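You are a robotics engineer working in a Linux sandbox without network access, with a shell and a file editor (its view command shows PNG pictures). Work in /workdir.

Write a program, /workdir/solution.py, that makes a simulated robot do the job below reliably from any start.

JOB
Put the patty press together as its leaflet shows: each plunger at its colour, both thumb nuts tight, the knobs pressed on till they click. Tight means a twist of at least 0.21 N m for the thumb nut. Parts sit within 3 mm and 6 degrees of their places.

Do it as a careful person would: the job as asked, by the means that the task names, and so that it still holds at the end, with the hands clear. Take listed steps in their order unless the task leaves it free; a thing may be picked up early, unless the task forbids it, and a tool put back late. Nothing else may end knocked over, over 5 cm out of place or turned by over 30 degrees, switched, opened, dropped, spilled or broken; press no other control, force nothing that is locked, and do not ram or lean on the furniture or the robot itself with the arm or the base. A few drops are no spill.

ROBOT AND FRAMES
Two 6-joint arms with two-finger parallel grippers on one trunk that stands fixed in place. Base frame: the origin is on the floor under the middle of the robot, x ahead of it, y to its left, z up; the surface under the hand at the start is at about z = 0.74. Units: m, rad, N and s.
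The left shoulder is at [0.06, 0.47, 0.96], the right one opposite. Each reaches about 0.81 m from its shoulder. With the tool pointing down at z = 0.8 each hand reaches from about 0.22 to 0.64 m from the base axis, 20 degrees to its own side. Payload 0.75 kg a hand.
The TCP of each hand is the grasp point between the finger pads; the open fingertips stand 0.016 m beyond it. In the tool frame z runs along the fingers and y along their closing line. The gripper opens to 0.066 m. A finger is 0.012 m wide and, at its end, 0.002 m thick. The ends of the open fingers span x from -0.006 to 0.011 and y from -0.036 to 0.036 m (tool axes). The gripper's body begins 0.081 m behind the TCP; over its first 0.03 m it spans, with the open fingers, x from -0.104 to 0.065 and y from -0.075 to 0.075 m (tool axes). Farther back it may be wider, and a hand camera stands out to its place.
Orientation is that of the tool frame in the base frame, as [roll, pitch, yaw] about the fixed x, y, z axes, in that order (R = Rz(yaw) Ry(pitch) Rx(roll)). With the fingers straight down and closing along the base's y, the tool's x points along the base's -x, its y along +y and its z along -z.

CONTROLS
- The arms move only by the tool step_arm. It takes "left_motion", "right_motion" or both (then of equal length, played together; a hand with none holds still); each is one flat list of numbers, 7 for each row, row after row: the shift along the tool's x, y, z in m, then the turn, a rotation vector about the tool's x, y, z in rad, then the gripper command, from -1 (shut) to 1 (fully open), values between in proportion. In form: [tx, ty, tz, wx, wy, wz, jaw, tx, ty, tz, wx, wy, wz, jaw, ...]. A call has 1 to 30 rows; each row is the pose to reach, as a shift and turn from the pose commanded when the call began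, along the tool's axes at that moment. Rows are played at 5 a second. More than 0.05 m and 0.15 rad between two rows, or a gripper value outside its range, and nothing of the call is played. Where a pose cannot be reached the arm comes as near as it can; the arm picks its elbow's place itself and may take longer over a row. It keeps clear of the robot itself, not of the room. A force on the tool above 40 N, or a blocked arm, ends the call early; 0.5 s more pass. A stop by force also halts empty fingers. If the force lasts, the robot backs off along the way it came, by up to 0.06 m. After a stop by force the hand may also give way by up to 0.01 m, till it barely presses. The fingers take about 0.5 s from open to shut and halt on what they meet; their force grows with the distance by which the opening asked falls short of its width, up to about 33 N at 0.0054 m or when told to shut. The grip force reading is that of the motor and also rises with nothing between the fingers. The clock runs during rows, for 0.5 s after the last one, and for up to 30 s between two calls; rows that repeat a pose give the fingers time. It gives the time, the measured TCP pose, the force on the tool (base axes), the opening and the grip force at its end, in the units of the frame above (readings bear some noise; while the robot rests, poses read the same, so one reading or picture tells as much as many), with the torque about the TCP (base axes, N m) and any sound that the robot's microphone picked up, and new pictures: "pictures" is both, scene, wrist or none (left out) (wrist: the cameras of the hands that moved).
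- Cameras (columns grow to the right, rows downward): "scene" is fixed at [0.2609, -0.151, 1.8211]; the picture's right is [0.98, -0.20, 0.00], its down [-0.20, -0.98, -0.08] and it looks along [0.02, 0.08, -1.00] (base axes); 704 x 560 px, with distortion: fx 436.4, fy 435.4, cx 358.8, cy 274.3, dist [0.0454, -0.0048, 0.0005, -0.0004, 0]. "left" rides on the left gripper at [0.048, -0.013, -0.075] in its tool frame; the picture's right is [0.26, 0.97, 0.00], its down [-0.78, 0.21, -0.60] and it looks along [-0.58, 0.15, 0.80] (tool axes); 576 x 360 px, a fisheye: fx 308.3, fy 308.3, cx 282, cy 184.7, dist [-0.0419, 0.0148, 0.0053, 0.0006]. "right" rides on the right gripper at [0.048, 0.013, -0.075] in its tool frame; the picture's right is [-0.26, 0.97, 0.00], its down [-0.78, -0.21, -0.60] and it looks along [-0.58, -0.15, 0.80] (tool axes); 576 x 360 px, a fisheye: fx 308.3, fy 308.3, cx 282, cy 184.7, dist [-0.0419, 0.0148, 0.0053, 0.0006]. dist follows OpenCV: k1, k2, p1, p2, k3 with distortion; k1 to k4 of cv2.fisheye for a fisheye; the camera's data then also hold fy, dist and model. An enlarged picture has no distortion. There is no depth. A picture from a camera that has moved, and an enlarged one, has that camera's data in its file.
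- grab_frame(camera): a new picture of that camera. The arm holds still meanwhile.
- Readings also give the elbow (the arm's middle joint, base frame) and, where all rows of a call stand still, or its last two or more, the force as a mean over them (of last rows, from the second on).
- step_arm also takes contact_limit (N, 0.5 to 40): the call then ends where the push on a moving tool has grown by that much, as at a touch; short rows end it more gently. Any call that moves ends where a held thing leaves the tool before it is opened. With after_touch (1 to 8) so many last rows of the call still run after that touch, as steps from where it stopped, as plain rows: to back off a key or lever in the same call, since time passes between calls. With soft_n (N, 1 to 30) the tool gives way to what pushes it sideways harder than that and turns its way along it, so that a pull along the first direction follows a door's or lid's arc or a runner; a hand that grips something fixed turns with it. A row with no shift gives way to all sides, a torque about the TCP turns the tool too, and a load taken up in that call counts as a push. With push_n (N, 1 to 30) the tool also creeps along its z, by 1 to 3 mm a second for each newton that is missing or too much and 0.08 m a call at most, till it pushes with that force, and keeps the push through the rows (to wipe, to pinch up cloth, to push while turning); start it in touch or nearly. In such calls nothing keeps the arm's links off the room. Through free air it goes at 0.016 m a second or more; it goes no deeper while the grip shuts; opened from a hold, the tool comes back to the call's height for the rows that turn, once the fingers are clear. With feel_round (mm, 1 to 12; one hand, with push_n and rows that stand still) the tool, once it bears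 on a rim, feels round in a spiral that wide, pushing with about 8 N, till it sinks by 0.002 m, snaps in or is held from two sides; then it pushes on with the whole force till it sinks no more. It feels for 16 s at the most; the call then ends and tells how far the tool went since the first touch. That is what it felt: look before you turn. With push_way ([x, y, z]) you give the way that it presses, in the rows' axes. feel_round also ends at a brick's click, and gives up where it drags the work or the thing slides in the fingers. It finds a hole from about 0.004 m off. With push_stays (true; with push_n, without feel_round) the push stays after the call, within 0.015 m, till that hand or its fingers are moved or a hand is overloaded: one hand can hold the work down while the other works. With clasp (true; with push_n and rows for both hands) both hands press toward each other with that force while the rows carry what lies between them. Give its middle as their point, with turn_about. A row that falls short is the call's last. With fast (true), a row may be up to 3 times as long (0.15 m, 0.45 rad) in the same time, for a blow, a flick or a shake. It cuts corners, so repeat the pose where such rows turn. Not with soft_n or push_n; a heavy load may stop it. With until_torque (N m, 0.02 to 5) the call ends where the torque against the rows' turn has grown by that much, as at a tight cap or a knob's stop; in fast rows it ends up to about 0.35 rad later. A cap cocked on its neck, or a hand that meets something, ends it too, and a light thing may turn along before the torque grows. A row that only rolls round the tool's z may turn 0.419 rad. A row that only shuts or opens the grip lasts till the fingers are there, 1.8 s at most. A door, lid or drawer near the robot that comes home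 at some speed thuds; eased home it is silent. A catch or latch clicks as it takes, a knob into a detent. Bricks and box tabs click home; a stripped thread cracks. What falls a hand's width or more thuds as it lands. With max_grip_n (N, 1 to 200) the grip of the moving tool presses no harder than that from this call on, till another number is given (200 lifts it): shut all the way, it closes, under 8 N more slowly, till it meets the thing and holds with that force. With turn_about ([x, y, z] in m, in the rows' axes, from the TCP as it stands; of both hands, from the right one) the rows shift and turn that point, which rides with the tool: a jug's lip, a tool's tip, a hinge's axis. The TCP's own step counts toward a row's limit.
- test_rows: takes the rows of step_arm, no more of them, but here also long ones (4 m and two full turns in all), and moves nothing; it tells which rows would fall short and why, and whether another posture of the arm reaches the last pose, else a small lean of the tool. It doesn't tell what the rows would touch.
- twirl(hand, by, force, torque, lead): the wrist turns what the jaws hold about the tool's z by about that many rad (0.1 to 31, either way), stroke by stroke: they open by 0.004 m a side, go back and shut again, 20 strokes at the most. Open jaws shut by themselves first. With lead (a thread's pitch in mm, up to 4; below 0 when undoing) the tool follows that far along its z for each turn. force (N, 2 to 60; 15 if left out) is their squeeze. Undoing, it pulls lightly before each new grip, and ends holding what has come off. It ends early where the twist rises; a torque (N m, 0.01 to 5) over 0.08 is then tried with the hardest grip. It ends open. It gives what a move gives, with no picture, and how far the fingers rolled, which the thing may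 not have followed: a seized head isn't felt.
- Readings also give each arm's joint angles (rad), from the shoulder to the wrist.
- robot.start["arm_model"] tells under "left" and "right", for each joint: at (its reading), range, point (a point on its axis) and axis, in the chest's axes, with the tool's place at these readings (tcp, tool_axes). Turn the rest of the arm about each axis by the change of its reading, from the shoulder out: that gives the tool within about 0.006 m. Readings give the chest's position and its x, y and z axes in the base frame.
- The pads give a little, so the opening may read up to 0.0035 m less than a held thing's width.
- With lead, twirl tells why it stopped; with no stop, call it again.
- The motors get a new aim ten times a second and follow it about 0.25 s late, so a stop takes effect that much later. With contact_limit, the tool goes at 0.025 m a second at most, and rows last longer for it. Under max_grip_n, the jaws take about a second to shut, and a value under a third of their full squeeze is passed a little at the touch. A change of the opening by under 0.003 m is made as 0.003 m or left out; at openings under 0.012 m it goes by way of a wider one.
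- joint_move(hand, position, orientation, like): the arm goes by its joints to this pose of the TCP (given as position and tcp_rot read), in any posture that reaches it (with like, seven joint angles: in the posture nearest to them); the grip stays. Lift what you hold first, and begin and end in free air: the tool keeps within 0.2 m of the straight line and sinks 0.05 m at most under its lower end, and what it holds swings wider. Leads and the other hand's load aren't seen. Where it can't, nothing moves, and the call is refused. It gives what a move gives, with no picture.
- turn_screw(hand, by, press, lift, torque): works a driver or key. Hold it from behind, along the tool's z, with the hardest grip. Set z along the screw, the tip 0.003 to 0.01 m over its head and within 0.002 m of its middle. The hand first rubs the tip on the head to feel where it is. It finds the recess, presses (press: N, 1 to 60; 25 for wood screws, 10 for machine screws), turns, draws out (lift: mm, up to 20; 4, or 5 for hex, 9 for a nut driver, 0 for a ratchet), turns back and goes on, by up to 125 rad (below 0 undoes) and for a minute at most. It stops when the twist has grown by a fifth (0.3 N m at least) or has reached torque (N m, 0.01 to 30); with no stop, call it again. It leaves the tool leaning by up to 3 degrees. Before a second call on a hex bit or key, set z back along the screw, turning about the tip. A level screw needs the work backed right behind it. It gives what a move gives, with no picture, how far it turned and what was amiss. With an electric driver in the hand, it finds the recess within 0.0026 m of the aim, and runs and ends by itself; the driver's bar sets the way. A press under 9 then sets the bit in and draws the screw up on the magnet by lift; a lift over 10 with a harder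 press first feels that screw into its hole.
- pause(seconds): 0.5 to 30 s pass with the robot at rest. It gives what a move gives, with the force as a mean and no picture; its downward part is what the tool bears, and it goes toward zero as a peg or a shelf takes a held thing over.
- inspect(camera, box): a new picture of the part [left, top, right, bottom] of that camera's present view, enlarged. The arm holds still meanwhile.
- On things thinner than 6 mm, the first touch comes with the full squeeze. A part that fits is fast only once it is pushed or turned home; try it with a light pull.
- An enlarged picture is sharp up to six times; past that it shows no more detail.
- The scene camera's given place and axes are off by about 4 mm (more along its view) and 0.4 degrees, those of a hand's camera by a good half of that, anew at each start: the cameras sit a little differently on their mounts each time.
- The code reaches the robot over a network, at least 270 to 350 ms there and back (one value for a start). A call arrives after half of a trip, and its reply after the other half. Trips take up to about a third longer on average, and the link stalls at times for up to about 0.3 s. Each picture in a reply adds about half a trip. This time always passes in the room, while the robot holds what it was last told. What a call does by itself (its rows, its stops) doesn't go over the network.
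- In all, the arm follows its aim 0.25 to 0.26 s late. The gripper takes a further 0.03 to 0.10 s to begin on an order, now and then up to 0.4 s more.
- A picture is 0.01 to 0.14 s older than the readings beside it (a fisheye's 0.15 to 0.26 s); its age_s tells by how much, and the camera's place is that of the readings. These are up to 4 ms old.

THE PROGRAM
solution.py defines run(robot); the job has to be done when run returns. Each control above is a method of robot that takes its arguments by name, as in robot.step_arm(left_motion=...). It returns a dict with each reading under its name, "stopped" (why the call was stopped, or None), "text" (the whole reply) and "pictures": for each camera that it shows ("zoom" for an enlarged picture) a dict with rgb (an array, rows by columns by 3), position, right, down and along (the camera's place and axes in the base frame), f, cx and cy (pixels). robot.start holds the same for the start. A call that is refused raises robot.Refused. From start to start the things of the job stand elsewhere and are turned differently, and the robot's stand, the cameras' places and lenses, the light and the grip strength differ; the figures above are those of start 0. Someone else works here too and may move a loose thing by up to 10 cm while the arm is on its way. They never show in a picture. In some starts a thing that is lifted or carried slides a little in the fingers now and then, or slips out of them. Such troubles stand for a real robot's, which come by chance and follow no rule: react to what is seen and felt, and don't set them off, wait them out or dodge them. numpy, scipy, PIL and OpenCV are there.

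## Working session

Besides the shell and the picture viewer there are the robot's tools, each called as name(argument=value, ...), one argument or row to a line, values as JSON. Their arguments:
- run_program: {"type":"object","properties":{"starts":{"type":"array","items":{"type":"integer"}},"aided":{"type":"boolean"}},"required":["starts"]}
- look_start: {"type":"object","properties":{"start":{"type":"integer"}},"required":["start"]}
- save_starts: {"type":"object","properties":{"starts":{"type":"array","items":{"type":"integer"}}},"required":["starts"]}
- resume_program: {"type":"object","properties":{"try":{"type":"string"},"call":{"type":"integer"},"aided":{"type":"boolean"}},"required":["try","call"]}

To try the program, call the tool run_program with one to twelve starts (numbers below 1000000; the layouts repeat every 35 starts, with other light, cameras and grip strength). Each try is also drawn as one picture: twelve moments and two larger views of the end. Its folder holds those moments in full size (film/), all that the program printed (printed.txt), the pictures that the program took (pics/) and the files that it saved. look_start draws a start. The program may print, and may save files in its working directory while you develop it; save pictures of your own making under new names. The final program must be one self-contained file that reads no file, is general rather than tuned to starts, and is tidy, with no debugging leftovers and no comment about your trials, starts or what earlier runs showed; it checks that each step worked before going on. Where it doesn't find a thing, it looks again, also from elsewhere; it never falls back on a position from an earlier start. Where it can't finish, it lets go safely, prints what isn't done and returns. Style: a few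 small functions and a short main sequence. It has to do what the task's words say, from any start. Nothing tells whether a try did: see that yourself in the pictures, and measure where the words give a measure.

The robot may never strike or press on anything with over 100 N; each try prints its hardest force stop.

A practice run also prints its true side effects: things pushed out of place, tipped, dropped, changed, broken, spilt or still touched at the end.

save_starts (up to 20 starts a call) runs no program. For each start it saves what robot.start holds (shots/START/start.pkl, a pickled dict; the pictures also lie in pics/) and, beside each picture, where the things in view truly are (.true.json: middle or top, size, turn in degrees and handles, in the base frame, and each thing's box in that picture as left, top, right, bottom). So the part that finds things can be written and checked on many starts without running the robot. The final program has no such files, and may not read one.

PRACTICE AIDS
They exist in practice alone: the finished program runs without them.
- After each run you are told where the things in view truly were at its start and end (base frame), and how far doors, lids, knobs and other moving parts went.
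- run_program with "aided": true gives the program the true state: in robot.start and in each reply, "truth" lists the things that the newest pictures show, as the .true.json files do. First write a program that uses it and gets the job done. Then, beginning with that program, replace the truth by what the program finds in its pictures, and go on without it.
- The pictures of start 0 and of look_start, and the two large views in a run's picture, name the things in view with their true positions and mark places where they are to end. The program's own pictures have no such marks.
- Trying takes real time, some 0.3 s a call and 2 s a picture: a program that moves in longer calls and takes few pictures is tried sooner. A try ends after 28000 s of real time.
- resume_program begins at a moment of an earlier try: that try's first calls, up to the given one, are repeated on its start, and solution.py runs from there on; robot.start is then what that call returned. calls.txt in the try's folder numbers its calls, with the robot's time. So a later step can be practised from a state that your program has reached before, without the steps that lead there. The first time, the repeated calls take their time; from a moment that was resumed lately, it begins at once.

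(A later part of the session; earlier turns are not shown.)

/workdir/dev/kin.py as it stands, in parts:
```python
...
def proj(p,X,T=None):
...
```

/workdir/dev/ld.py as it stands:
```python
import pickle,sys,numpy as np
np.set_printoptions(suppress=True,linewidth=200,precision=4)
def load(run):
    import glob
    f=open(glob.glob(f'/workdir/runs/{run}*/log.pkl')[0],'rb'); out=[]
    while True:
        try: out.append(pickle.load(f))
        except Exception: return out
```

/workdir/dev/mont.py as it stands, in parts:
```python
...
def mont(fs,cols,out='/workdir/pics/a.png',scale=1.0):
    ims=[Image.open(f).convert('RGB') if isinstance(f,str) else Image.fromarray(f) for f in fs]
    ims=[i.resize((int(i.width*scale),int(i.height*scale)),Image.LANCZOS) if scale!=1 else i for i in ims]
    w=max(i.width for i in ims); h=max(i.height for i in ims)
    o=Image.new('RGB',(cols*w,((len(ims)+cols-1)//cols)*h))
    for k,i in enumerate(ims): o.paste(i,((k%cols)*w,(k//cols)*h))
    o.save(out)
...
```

run_program(
  starts=[2,3,4,5,7,8,11,12],
  aided=true,
)

```text
start 2: the program ran to its end; ended at 74 s after 24 calls; force stops 0; side effects: none; picture: runs/007_start2/film.png
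truly, at the start (base frame, m): ejector disc middle [0.358, 0.265, 0.747], turned 160.0 degrees; mould ring middle [0.516, 0.114, 0.761], turned 179.0 degrees; red plunger middle [0.506, -0.273, 0.792], turned 80.0 degrees; ejector disc middle [0.5, 0.246, 0.747], turned -122.0 degrees; mould ring middle [0.373, 0.152, 0.761], turned 83.0 degrees; yellow plunger middle [0.417, -0.278, 0.792], turned -86.0 degrees; ejector disc middle [0.616, 0.15, 0.747], turned 164.0 degrees; mould ring middle [0.632, 0.02, 0.761], turned -157.0 degrees; green plunger middle [0.632, -0.233, 0.792], turned 4.0 degrees; bridge bar middle [0.431, -0.053, 0.746], turned -90.0 degrees; spacer tube middle [0.376, 0.027, 0.767], turned 85.0 degrees; spacer tube middle [0.627, -0.132, 0.767], turned -159.0 degrees; red plunger knob middle [0.348, -0.379, 0.753], turned 32.0 degrees; yellow plunger knob middle [0.431, -0.364, 0.753], turned 18.0 degrees; green plunger knob middle [0.571, -0.37, 0.753], turned 167.0 degrees; thumb nut middle [0.364, -0.053, 0.747], turned 51.0 degrees
truly, at the end (base frame, m): ejector disc middle [0.358, 0.265, 0.747], turned 160.0 degrees; mould ring middle [0.516, 0.114, 0.761], turned 179.0 degrees; red plunger middle [0.506, -0.273, 0.792], turned 80.0 degrees; ejector disc middle [0.5, 0.246, 0.747], turned -122.0 degrees; mould ring middle [0.373, 0.152, 0.761], turned 83.0 degrees; yellow plunger middle [0.417, -0.278, 0.792], turned -86.0 degrees; ejector disc middle [0.616, 0.15, 0.747], turned 164.0 degrees; mould ring middle [0.632, 0.02, 0.761], turned -157.0 degrees; green plunger middle [0.632, -0.233, 0.792], turned 4.0 degrees; bridge bar middle [0.431, -0.053, 0.746], turned -90.0 degrees; spacer tube middle [0.376, 0.027, 0.767], turned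 85.0 degrees; spacer tube middle [0.627, -0.132, 0.767], turned -159.0 degrees; red plunger knob middle [0.348, -0.379, 0.753], turned 32.0 degrees; yellow plunger knob middle [0.431, -0.364, 0.753], turned 18.0 degrees; green plunger knob middle [0.571, -0.37, 0.753], turned 167.0 degrees; thumb nut middle [0.364, -0.053, 0.747], turned 51.0 degrees

start 3: the program ran to its end; ended at 75 s after 24 calls; force stops 0; side effects: none; picture: runs/007_start3/film.png
truly, at the start (base frame, m): ejector disc middle [0.301, 0.147, 0.747], turned -124.0 degrees; mould ring middle [0.614, 0.144, 0.761], turned 99.0 degrees; red plunger middle [0.451, -0.081, 0.792], turned -132.0 degrees; ejector disc middle [0.359, 0.458, 0.747], turned 124.0 degrees; mould ring middle [0.373, 0.366, 0.761], turned -56.0 degrees; yellow plunger middle [0.364, -0.166, 0.792], turned 99.0 degrees; ejector disc middle [0.675, 0.318, 0.747], turned -165.0 degrees; mould ring middle [0.581, 0.237, 0.761], turned -63.0 degrees; green plunger middle [0.529, -0.075, 0.792], turned 164.0 degrees; bridge bar middle [0.371, 0.065, 0.746], turned -90.0 degrees; spacer tube middle [0.665, -0.105, 0.767], turned -166.0 degrees; spacer tube middle [0.58, 0.31, 0.767], turned -89.0 degrees; red plunger knob middle [0.291, -0.208, 0.753], turned -43.0 degrees; yellow plunger knob middle [0.43, -0.16, 0.753], turned -115.0 degrees; green plunger knob middle [0.619, -0.173, 0.753], turned 42.0 degrees; thumb nut middle [0.303, 0.239, 0.747], turned -1.0 degrees
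truly, at the end (base frame, m): ejector disc middle [0.301, 0.147, 0.747], turned -124.0 degrees; mould ring middle [0.614, 0.144, 0.761], turned 99.0 degrees; red plunger middle [0.451, -0.081, 0.792], turned -132.0 degrees; ejector disc middle [0.359, 0.458, 0.747], turned 124.0 degrees; mould ring middle [0.373, 0.366, 0.761], turned -56.0 degrees; yellow plunger middle [0.364, -0.166, 0.792], turned 99.0 degrees; ejector disc middle [0.675, 0.318, 0.747], turned -165.0 degrees; mould ring middle [0.581, 0.237, 0.761], turned -63.0 degrees; green plunger middle [0.529, -0.075, 0.792], turned 164.0 degrees; bridge bar middle [0.371, 0.065, 0.746], turned -90.0 degrees; spacer tube middle [0.665, -0.105, 0.767], turned -166.0 degrees; spacer tube middle [0.58, 0.31, 0.767], turned -89.0 degrees; red plunger knob middle [0.291, -0.208, 0.753], turned -43.0 degrees; yellow plunger knob middle [0.43, -0.16, 0.753], turned -115.0 degrees; green plunger knob middle [0.619, -0.173, 0.753], turned 42.0 degrees; thumb nut middle [0.303, 0.239, 0.747], turned -1.0 degrees

start 4: the program ran to its end; ended at 76 s after 24 calls; force stops 0; side effects: none; picture: runs/007_start4/film.png
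truly, at the start (base frame, m): ejector disc middle [0.378, 0.149, 0.747], turned 172.0 degrees; mould ring middle [0.493, 0.218, 0.761], turned 88.0 degrees; red plunger middle [0.444, -0.238, 0.792], turned 104.0 degrees; ejector disc middle [0.445, 0.319, 0.747], turned 30.0 degrees; mould ring middle [0.621, 0.228, 0.761], turned 74.0 degrees; yellow plunger middle [0.371, -0.182, 0.792], turned 82.0 degrees; ejector disc middle [0.634, 0.323, 0.747], turned 125.0 degrees; mould ring middle [0.702, 0.117, 0.761], turned 19.0 degrees; green plunger middle [0.643, -0.217, 0.792], turned -7.0 degrees; bridge bar middle [0.474, -0.006, 0.746], turned -85.0 degrees; spacer tube middle [0.396, -0.059, 0.767], turned -155.0 degrees; spacer tube middle [0.605, 0.155, 0.767], turned 49.0 degrees; red plunger knob middle [0.533, -0.364, 0.753], turned -171.0 degrees; yellow plunger knob middle [0.569, -0.263, 0.753], turned 12.0 degrees; green plunger knob middle [0.671, -0.364, 0.753], turned 74.0 degrees; thumb nut middle [0.397, 0.018, 0.747], turned -101.0 degrees
truly, at the end (base frame, m): ejector disc middle [0.378, 0.149, 0.747], turned 172.0 degrees; mould ring middle [0.493, 0.218, 0.761], turned 88.0 degrees; red plunger middle [0.444, -0.238, 0.792], turned 104.0 degrees; ejector disc middle [0.445, 0.319, 0.747], turned 30.0 degrees; mould ring middle [0.621, 0.228, 0.761], turned 74.0 degrees; yellow plunger middle [0.371, -0.182, 0.792], turned 82.0 degrees; ejector disc middle [0.634, 0.323, 0.747], turned 125.0 degrees; mould ring middle [0.702, 0.117, 0.761], turned 19.0 degrees; green plunger middle [0.643, -0.217, 0.792], turned -7.0 degrees; bridge bar middle [0.474, -0.006, 0.746], turned -85.0 degrees; spacer tube middle [0.396, -0.059, 0.767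], turned -155.0 degrees; spacer tube middle [0.605, 0.155, 0.767], turned 49.0 degrees; red plunger knob middle [0.533, -0.364, 0.753], turned -171.0 degrees; yellow plunger knob middle [0.569, -0.263, 0.753], turned 12.0 degrees; green plunger knob middle [0.671, -0.364, 0.753], turned 74.0 degrees; thumb nut middle [0.397, 0.018, 0.747], turned -101.0 degrees

start 5: the program ran to its end; ended at 74 s after 24 calls; force stops 0; side effects: none; picture: runs/007_start5/film.png
truly, at the start (base frame, m): ejector disc middle [0.384, 0.275, 0.747], turned -118.0 degrees; mould ring middle [0.504, 0.118, 0.761], turned -145.0 degrees; red plunger middle [0.41, -0.263, 0.792], turned 78.0 degrees; ejector disc middle [0.485, 0.227, 0.747], turned 85.0 degrees; mould ring middle [0.618, -0.034, 0.761], turned -12.0 degrees; yellow plunger middle [0.314, -0.286, 0.792], turned -178.0 degrees; ejector disc middle [0.408, 0.161, 0.747], turned -126.0 degrees; mould ring middle [0.318, 0.124, 0.761], turned 50.0 degrees; green plunger middle [0.547, -0.276, 0.792], turned -113.0 degrees; bridge bar middle [0.365, -0.075, 0.746], turned -90.0 degrees; spacer tube middle [0.321, 0.223, 0.767], turned -165.0 degrees; spacer tube middle [0.652, 0.108, 0.767], turned 41.0 degrees; red plunger knob middle [0.343, -0.381, 0.753], turned -38.0 degrees; yellow plunger knob middle [0.418, -0.334, 0.753], turned 126.0 degrees; green plunger knob middle [0.628, -0.275, 0.753], turned 140.0 degrees; thumb nut middle [0.294, -0.033, 0.747], turned -91.0 degrees
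truly, at the end (base frame, m): ejector disc middle [0.384, 0.275, 0.747], turned -118.0 degrees; mould ring middle [0.504, 0.118, 0.761], turned -145.0 degrees; red plunger middle [0.41, -0.263, 0.792], turned 78.0 degrees; ejector disc middle [0.485, 0.227, 0.747], turned 85.0 degrees; mould ring middle [0.618, -0.034, 0.761], turned -12.0 degrees; yellow plunger middle [0.314, -0.286, 0.792], turned -178.0 degrees; ejector disc middle [0.408, 0.161, 0.747], turned -126.0 degrees; mould ring middle [0.318, 0.124, 0.761], turned 50.0 degrees; green plunger middle [0.547, -0.276, 0.792], turned -113.0 degrees; bridge bar middle [0.365, -0.075, 0.746], turned -90.0 degrees; spacer tube middle [0.321, 0.223, 0.767], turned -165.0 degrees; spacer tube middle [0.652, 0.108, 0.767], turned 41.0 degrees; red plunger knob middle [0.343, -0.381, 0.753], turned -38.0 degrees; yellow plunger knob middle [0.418, -0.334, 0.753], turned 126.0 degrees; green plunger knob middle [0.628, -0.275, 0.753], turned 140.0 degrees; thumb nut middle [0.294, -0.033, 0.747], turned -91.0 degrees

start 7: the program ran to its end; ended at 75 s after 24 calls; force stops 0; side effects: none; picture: runs/007_start7/film.png
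truly, at the start (base frame, m): ejector disc middle [0.536, 0.426, 0.747], turned 20.0 degrees; mould ring middle [0.641, 0.01, 0.761], turned 63.0 degrees; red plunger middle [0.457, -0.145, 0.792], turned -98.0 degrees; ejector disc middle [0.619, 0.433, 0.747], turned 124.0 degrees; mould ring middle [0.669, 0.281, 0.761], turned -30.0 degrees; yellow plunger middle [0.351, -0.064, 0.792], turned -82.0 degrees; ejector disc middle [0.437, 0.364, 0.747], turned -34.0 degrees; mould ring middle [0.312, 0.431, 0.761], turned -103.0 degrees; green plunger middle [0.674, -0.068, 0.792], turned 175.0 degrees; bridge bar middle [0.412, 0.129, 0.746], turned -100.0 degrees; spacer tube middle [0.332, 0.029, 0.767], turned -145.0 degrees; spacer tube middle [0.654, -0.183, 0.767], turned -157.0 degrees; red plunger knob middle [0.355, -0.213, 0.753], turned -134.0 degrees; yellow plunger knob middle [0.43, -0.218, 0.753], turned 45.0 degrees; green plunger knob middle [0.567, -0.158, 0.753], turned -71.0 degrees; thumb nut middle [0.328, 0.158, 0.747], turned 101.0 degrees
truly, at the end (base frame, m): ejector disc middle [0.536, 0.426, 0.747], turned 20.0 degrees; mould ring middle [0.641, 0.01, 0.761], turned 63.0 degrees; red plunger middle [0.457, -0.145, 0.792], turned -98.0 degrees; ejector disc middle [0.619, 0.433, 0.747], turned 124.0 degrees; mould ring middle [0.669, 0.281, 0.761], turned -30.0 degrees; yellow plunger middle [0.351, -0.064, 0.792], turned -82.0 degrees; ejector disc middle [0.437, 0.364, 0.747], turned -34.0 degrees; mould ring middle [0.312, 0.431, 0.761], turned -103.0 degrees; green plunger middle [0.674, -0.068, 0.792], turned 175.0 degrees; bridge bar middle [0.412, 0.129, 0.746], turned -100.0 degrees; spacer tube middle [0.332, 0.029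, 0.767], turned -145.0 degrees; spacer tube middle [0.654, -0.183, 0.767], turned -157.0 degrees; red plunger knob middle [0.355, -0.213, 0.753], turned -134.0 degrees; yellow plunger knob middle [0.43, -0.218, 0.753], turned 45.0 degrees; green plunger knob middle [0.567, -0.158, 0.753], turned -71.0 degrees; thumb nut middle [0.328, 0.158, 0.747], turned 101.0 degrees

start 8: the program ran to its end; ended at 76 s after 24 calls; force stops 0; side effects: none; picture: runs/007_start8/film.png
truly, at the start (base frame, m): ejector disc middle [0.609, 0.268, 0.747], turned -137.0 degrees; mould ring middle [0.31, 0.111, 0.761], turned 145.0 degrees; red plunger middle [0.5, -0.255, 0.792], turned -74.0 degrees; ejector disc middle [0.61, 0.167, 0.747], turned -47.0 degrees; mould ring middle [0.637, 0.039, 0.761], turned 65.0 degrees; yellow plunger middle [0.367, -0.249, 0.792], turned 107.0 degrees; ejector disc middle [0.632, -0.065, 0.747], turned -149.0 degrees; mould ring middle [0.375, 0.2, 0.761], turned -2.0 degrees; green plunger middle [0.536, -0.339, 0.792], turned 93.0 degrees; bridge bar middle [0.414, 0.012, 0.746], turned -87.0 degrees; spacer tube middle [0.604, -0.194, 0.767], turned 61.0 degrees; spacer tube middle [0.431, -0.238, 0.767], turned -26.0 degrees; red plunger knob middle [0.347, -0.357, 0.753], turned 107.0 degrees; yellow plunger knob middle [0.416, -0.345, 0.753], turned -61.0 degrees; green plunger knob middle [0.546, -0.409, 0.753], turned -86.0 degrees; thumb nut middle [0.355, -0.042, 0.747], turned 165.0 degrees
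truly, at the end (base frame, m): ejector disc middle [0.609, 0.268, 0.747], turned -137.0 degrees; mould ring middle [0.31, 0.111, 0.761], turned 145.0 degrees; red plunger middle [0.5, -0.255, 0.792], turned -74.0 degrees; ejector disc middle [0.61, 0.167, 0.747], turned -47.0 degrees; mould ring middle [0.637, 0.039, 0.761], turned 65.0 degrees; yellow plunger middle [0.367, -0.249, 0.792], turned 107.0 degrees; ejector disc middle [0.632, -0.065, 0.747], turned -149.0 degrees; mould ring middle [0.375, 0.2, 0.761], turned -2.0 degrees; green plunger middle [0.536, -0.339, 0.792], turned 93.0 degrees; bridge bar middle [0.414, 0.012, 0.746], turned -87.0 degrees; spacer tube middle [0.604, -0.194, 0.767], turned 61.0 degrees; spacer tube middle [0.431, -0.238, 0.767], turned -26.0 degrees; red plunger knob middle [0.347, -0.357, 0.753], turned 107.0 degrees; yellow plunger knob middle [0.416, -0.345, 0.753], turned -61.0 degrees; green plunger knob middle [0.546, -0.409, 0.753], turned -86.0 degrees; thumb nut middle [0.355, -0.042, 0.747], turned 165.0 degrees

start 11: the program ran to its end; ended at 72 s after 24 calls; force stops 0; side effects: none; picture: runs/007_start11/film.png
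truly, at the start (base frame, m): ejector disc middle [0.485, 0.364, 0.747], turned -139.0 degrees; mould ring middle [0.357, 0.025, 0.761], turned 170.0 degrees; red plunger middle [0.462, -0.201, 0.792], turned -93.0 degrees; ejector disc middle [0.656, 0.23, 0.747], turned -165.0 degrees; mould ring middle [0.542, 0.235, 0.761], turned -126.0 degrees; yellow plunger middle [0.383, -0.176, 0.792], turned 118.0 degrees; ejector disc middle [0.704, 0.368, 0.747], turned 149.0 degrees; mould ring middle [0.648, 0.037, 0.761], turned -176.0 degrees; green plunger middle [0.561, -0.216, 0.792], turned -88.0 degrees; bridge bar middle [0.433, 0.031, 0.746], turned -90.0 degrees; spacer tube middle [0.39, 0.278, 0.767], turned -109.0 degrees; spacer tube middle [0.638, -0.067, 0.767], turned -166.0 degrees; red plunger knob middle [0.415, -0.276, 0.753], turned -39.0 degrees; yellow plunger knob middle [0.548, -0.28, 0.753], turned -48.0 degrees; green plunger knob middle [0.638, -0.258, 0.753], turned -175.0 degrees; thumb nut middle [0.405, 0.213, 0.747], turned 104.0 degrees
truly, at the end (base frame, m): ejector disc middle [0.485, 0.364, 0.747], turned -139.0 degrees; mould ring middle [0.357, 0.025, 0.761], turned 170.0 degrees; red plunger middle [0.462, -0.201, 0.792], turned -93.0 degrees; ejector disc middle [0.656, 0.23, 0.747], turned -165.0 degrees; mould ring middle [0.542, 0.235, 0.761], turned -126.0 degrees; yellow plunger middle [0.383, -0.176, 0.792], turned 118.0 degrees; ejector disc middle [0.704, 0.368, 0.747], turned 149.0 degrees; mould ring middle [0.648, 0.037, 0.761], turned -176.0 degrees; green plunger middle [0.561, -0.216, 0.792], turned -88.0 degrees; bridge bar middle [0.433, 0.031, 0.746], turned -90.0 degrees; spacer tube middle [0.39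, 0.278, 0.767], turned -109.0 degrees; spacer tube middle [0.638, -0.067, 0.767], turned -166.0 degrees; red plunger knob middle [0.415, -0.276, 0.753], turned -39.0 degrees; yellow plunger knob middle [0.548, -0.28, 0.753], turned -48.0 degrees; green plunger knob middle [0.638, -0.258, 0.753], turned -175.0 degrees; thumb nut middle [0.405, 0.213, 0.747], turned 104.0 degrees

start 12: the program ran to its end; ended at 73 s after 24 calls; force stops 0; side effects: none; picture: runs/007_start12/film.png
truly, at the start (base frame, m): ejector disc middle [0.305, 0.346, 0.747], turned -120.0 degrees; mould ring middle [0.391, 0.484, 0.761], turned -175.0 degrees; red plunger middle [0.472, -0.081, 0.792], turned 24.0 degrees; ejector disc middle [0.492, 0.407, 0.747], turned -10.0 degrees; mould ring middle [0.601, 0.467, 0.761], turned -133.0 degrees; yellow plunger middle [0.346, -0.058, 0.792], turned 131.0 degrees; ejector disc middle [0.29, 0.249, 0.747], turned 113.0 degrees; mould ring middle [0.616, 0.361, 0.761], turned 119.0 degrees; green plunger middle [0.607, 0.024, 0.792], turned 70.0 degrees; bridge bar middle [0.375, 0.138, 0.746], turned -85.0 degrees; spacer tube middle [0.568, 0.147, 0.767], turned 114.0 degrees; spacer tube middle [0.544, 0.348, 0.767], turned -4.0 degrees; red plunger knob middle [0.482, -0.182, 0.753], turned 69.0 degrees; yellow plunger knob middle [0.394, -0.171, 0.753], turned 6.0 degrees; green plunger knob middle [0.547, -0.11, 0.753], turned 105.0 degrees; thumb nut middle [0.298, 0.145, 0.747], turned -17.0 degrees
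truly, at the end (base frame, m): ejector disc middle [0.305, 0.346, 0.747], turned -120.0 degrees; mould ring middle [0.391, 0.484, 0.761], turned -175.0 degrees; red plunger middle [0.472, -0.081, 0.792], turned 24.0 degrees; ejector disc middle [0.492, 0.407, 0.747], turned -10.0 degrees; mould ring middle [0.601, 0.467, 0.761], turned -133.0 degrees; yellow plunger middle [0.346, -0.058, 0.792], turned 131.0 degrees; ejector disc middle [0.29, 0.249, 0.747], turned 113.0 degrees; mould ring middle [0.616, 0.361, 0.761], turned 119.0 degrees; green plunger middle [0.607, 0.024, 0.792], turned 70.0 degrees; bridge bar middle [0.375, 0.138, 0.746], turned -85.0 degrees; spacer tube middle [0.568, 0.147, 0.767], turned 114.0 degrees; spacer tube middle [0.544, 0.348, 0.767], turned -4.0 degrees; red plunger knob middle [0.482, -0.182, 0.753], turned 69.0 degrees; yellow plunger knob middle [0.394, -0.171, 0.753], turned 6.0 degrees; green plunger knob middle [0.547, -0.11, 0.753], turned 105.0 degrees; thumb nut middle [0.298, 0.145, 0.747], turned -17.0 degrees
```

```bash
cd /workdir/dev; cat >> ld.py <<'EOF'
DATA=['006_start1']+['007_start%d'%k for k in (2,3,4,5,7,8,11,12)]
def load(run):
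    import glob
    g=glob.glob(f'/workdir/runs/{run}/log.pkl') or glob.glob(f'/workdir/runs/{run}*/log.pkl')
    f=open(g[0],'rb'); out=[]
    while True:
        try: out.append(pickle.load(f))
        except Exception: return out
EOF
python3 - <<'EOF'
from ld import *; from kin import *; from mont import mont
import cv2
ims=[]
for run in DATA:
    L=load(run); Z=[r['pictures']['zoom'] for n,name,kw,r in L if name=='inspect']
    ims.append(Z[0]['rgb']); 
    W=[r['pictures'] for n,name,kw,r in L if name=='step_arm' and r['pictures']]
    print(run,[z['f'] for z in Z],len(W))
    ims.append(Z[1]['rgb'])
mont(ims,6,scale=.5)
print([ (t['name'],t['centre']) for t in L[3][3]['truth']][:3], len(L[3][3]['truth']))
EOF
```

```text
006_start1 [1027.8, 1018.5, 999.5] 16
007_start2 [892.2, 958.6, 1014.7] 16
007_start3 [1053.7, 1066.0, 1071.0] 16
007_start4 [993.5, 1080.2, 1143.1] 16
007_start5 [1197.9, 1300.2, 1392.6] 16
007_start7 [985.0, 934.2, 873.4] 16
007_start8 [1233.8, 1288.7, 1337.4] 16
007_start11 [854.8, 924.0, 975.2] 16
007_start12 [1202.0, 1276.8, 1348.1] 16
[('ejector disc', [0.305, 0.346, 0.747]), ('mould ring', [0.391, 0.484, 0.761]), ('red plunger', [0.472, -0.081, 0.792])] 16
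```

View /workdir/pics/a.png

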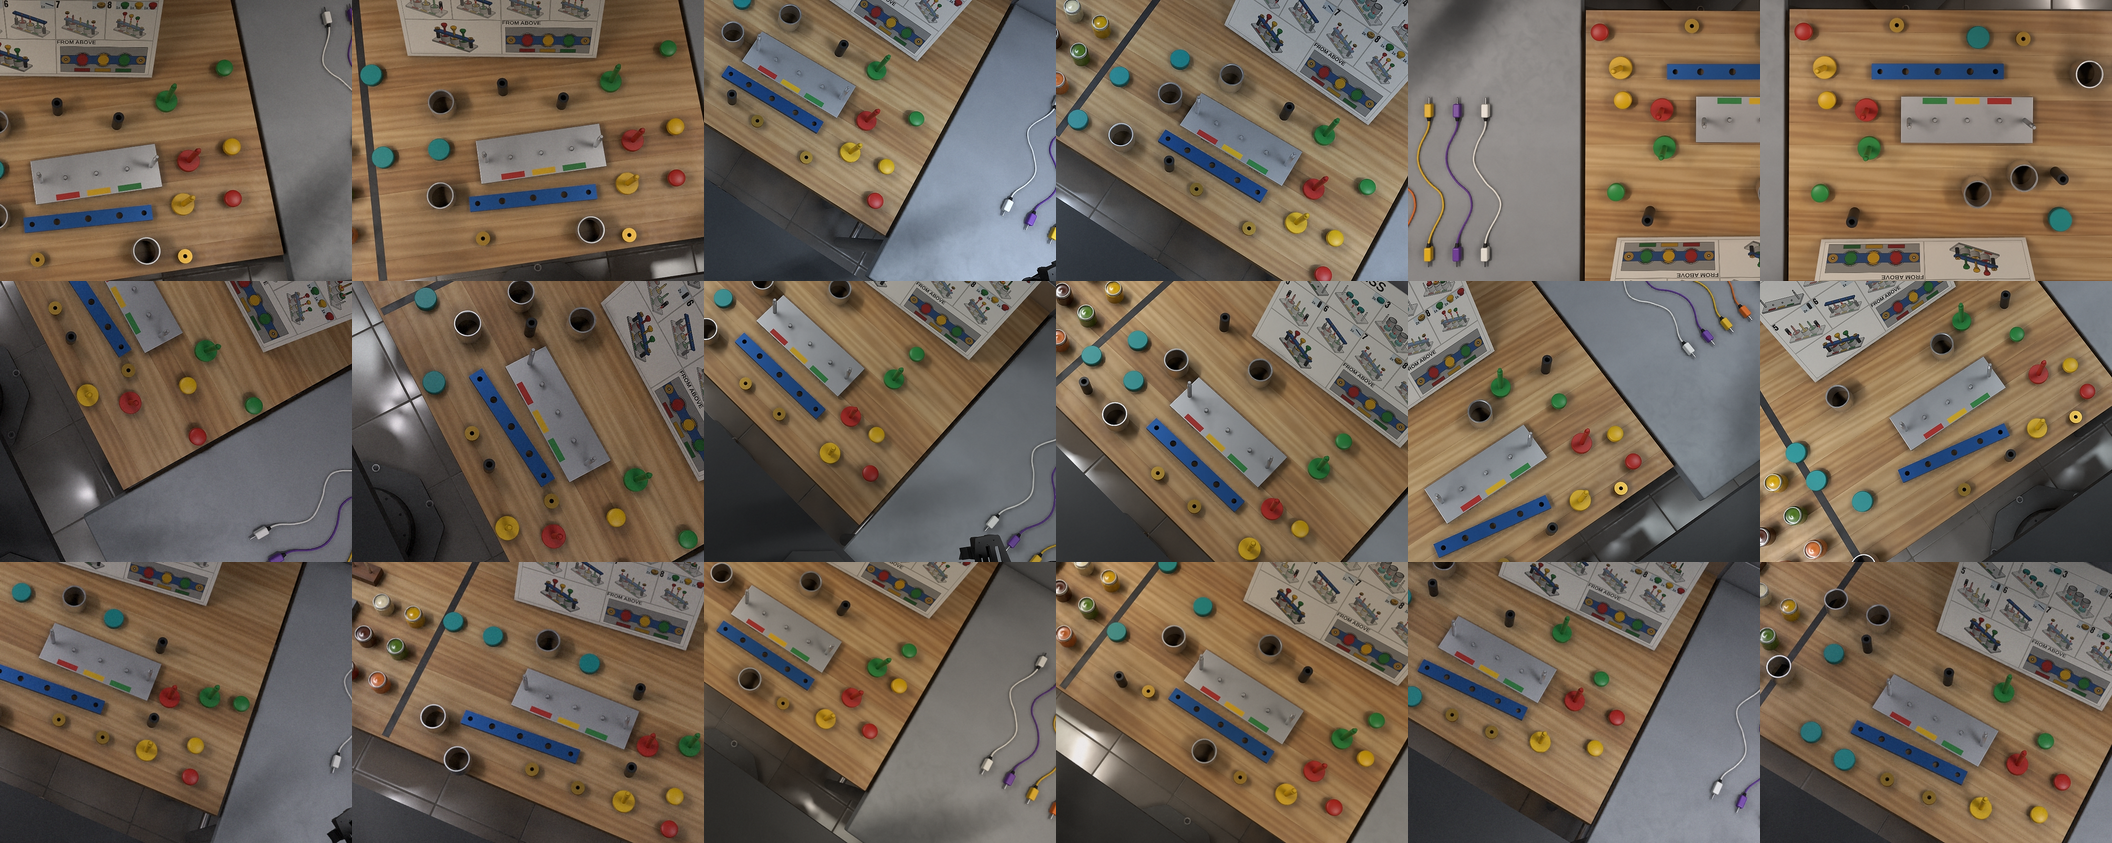

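```bash
cd /workdir/dev; cat > t_col.py <<'EOF'
from ld import *; from kin import *
import cv2
from collections import defaultdict
S=defaultdict(list)
def ortho(p,z,xs,ys):
    X=np.stack(np.broadcast_arrays(xs[:,None],ys[None,:],z),-1); u=proj(p,X).astype('f4')
    return cv2.remap(p['rgb'],u[...,0],u[...,1],cv2.INTER_LINEAR)
for run in DATA:
    L=load(run); Z=[r['pictures']['zoom'] for n,name,kw,r in L if name=='inspect']; tr=L[3][3]['truth']
    p=Z[1]; o=ortho(p,.74,np.arange(.3,.68,.002),np.arange(-.2,.3,.002)).reshape(-1,3); o=o[o.sum(1)>0]
    wood=np.median(o,0); gain=np.array([1,.72,.45])/wood
    W=[list(r['pictures'].values())[0] for n,name,kw,r in L if name=='step_arm' and r['pictures']]
    ww=[]
    for w in (W[2],W[10],W[5],W[13]):
        a=w['rgb'].reshape(-1,3).astype(float); a=a[(a[:,0]>50)&(a[:,0]>1.3*a[:,2])&(a[:,0]<1.8*a[:,1])]; m=np.median(a,0); ww.append(np.round([m[0],m[1]/m[0],m[2]/m[0]],2))
    # offset
    t=[t for t in tr if t['name']=='bridge bar'][0]; d=np.arange(-.16,.16,.001)
    o=ortho(p,.75,t['centre'][0]+d,t['centre'][1]+d).astype(float); m=((o[...,2]>1.6*o[...,0])&(o[...,2]>1.25*o[...,1])); off=np.array([d[i].mean() for i in np.nonzero(m)])
    print(run,wood,np.round(wood/wood[0],2),'off',np.round(off*1e3,1),*ww)
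    def add(name,X):
        for p in Z:
            u=proj(p,X+np.r_[off,0])
            if (u>3).all() and (u<[700,560]).all():
                c=np.array([p['rgb'][int(round(v)),int(round(w))] for w,v in u])*gain; S[name].append(np.median(c,0)); break
    a=np.arange(16)/16*2*np.pi; circ=np.c_[np.cos(a),np.sin(a),0*a]
    for t in tr:
        c=np.array(t['centre']); n=t['name']; top=np.r_[c[:2],t['foot_top_z'][1]]
        if 'knob' in n or 'disc' in n: add(n,top+.01*circ)
        elif 'plunger' in n: add(n,np.r_[c[:2],.752]+.015*circ)
        elif 'nut' in n: add(n,top+.01*circ); add('nuthole',top+.001*circ)
        elif 'spacer' in n: add(n,top+.008*circ); add('spacerside',c+.002*circ)
        elif 'ring' in n: add('rim',top+.0265*circ); add('ringin',top+.015*circ)
        else: add(n,top+.012*circ); add('base',top+[.11,0,0]+.012*circ)
        add('wood',np.r_[c[:2],.74]+.04*circ)
for k,v in S.items():
    h=cv2.cvtColor(np.array(v,'f4')[None],cv2.COLOR_RGB2HSV)[0]; h[:,0]=(h[:,0]+60)%360-60
    print(f'{k:22s}',len(v),*[np.round(np.percentile(h[:,i],[0,50,100]),2) for i in range(3)])
EOF
python3 t_col.py
```

```text
006_start1 [133. 103.  72.] [1.   0.77 0.54] off [ 0.6 -0.5] [137.     0.77   0.52] [140.     0.78   0.54] [131.     0.77   0.53] [168.     0.77   0.54]
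007_start2 [127. 114.  90.] [1.   0.9  0.71] off [-8.9  8.6] [131.     0.8    0.57] [153.     0.81   0.59] [133.     0.82   0.59] [155.     0.83   0.65]
007_start3 [150. 115.  78.] [1.   0.77 0.52] off [2.  4.2] [144.     0.78   0.55] [144.     0.75   0.48] [132.     0.8    0.55] [167.     0.75   0.5 ]
007_start4 [110.  89.  67.] [1.   0.81 0.61] off [-1.3  6.5] [128.     0.8    0.57] [143.     0.8    0.56] [142.     0.8    0.57] [154.     0.81   0.59]
007_start5 [140. 119.  87.] [1.   0.85 0.62] off [ 4.8 -9.4] [169.     0.82   0.55] [155.     0.82   0.57] [164.     0.81   0.57] [173.     0.84   0.6 ]
007_start7 [143. 120.  87.] [1.   0.84 0.61] off [-0.7  7. ] [159.     0.85   0.62] [133.     0.84   0.59] [158.     0.87   0.65] [139.     0.85   0.61]
007_start8 [123. 100.  75.] [1.   0.81 0.61] off [-2.4 -2.9] [156.     0.8    0.56] [160.     0.79   0.55] [143.     0.81   0.57] [161.     0.8    0.56]
007_start11 [138. 108.  71.] [1.   0.78 0.51] off [ 2.  -5.9] [158.     0.79   0.52] [143.     0.75   0.48] [150.     0.79   0.52] [159.     0.77   0.5 ]
007_start12 [128. 105.  78.] [1.   0.82 0.61] off [-14.   -1.1] [129.     0.73   0.5 ] [162.     0.77   0.52] [131.     0.73   0.5 ] [161.     0.78   0.56]
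ejector disc           27 [157.81 167.13 169.63] [0.39 0.58 0.73] [0.65 0.82 0.97]
wood                   144 [24.08 27.82 32.41] [0.41 0.57 0.63] [0.59 1.   1.3 ]
rim                    27 [20.4  27.97 34.29] [0.2  0.31 0.49] [0.72 0.97 2.11]
ringin                 27 [21.23 27.47 34.53] [0.36 0.6  0.73] [0.13 0.27 0.36]
red plunger            9 [3.6  4.05 4.93] [0.71 0.78 0.83] [0.95 1.06 1.13]
yellow plunger         9 [37.54 38.29 39.1 ] [0.74 0.84 0.88] [1.19 1.33 1.44]
green plunger          9 [117.07 118.58 122.28] [0.55 0.58 0.6 ] [0.58 0.66 0.72]
bridge bar             9 [210.25 211.87 212.52] [0.65 0.67 0.68] [0.57 0.64 0.7 ]
base                   9 [25.28 28.67 31.04] [0.2  0.22 0.24] [0.83 0.93 1.  ]
spacer tube            18 [21.31 28.45 36.27] [0.18 0.24 0.42] [0.24 0.29 0.6 ]
spacerside             18 [ 21.7   26.55 280.61] [0.21 0.35 1.  ] [0.01 0.27 0.61]
red plunger knob       9 [3.35 4.14 4.99] [0.73 0.78 0.82] [0.85 1.13 1.32]
yellow plunger knob    9 [37.7  39.08 40.16] [0.83 0.86 0.91] [1.15 1.36 1.56]
green plunger knob     9 [118.78 120.12 121.42] [0.56 0.58 0.6 ] [0.64 0.72 0.81]
thumb nut              9 [34.03 34.87 35.81] [0.75 0.76 0.77] [0.87 0.99 1.3 ]
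nuthole                9 [ 0.   24.84 45.77] [0.87 1.   1.  ] [0.01 0.06 0.24]
```

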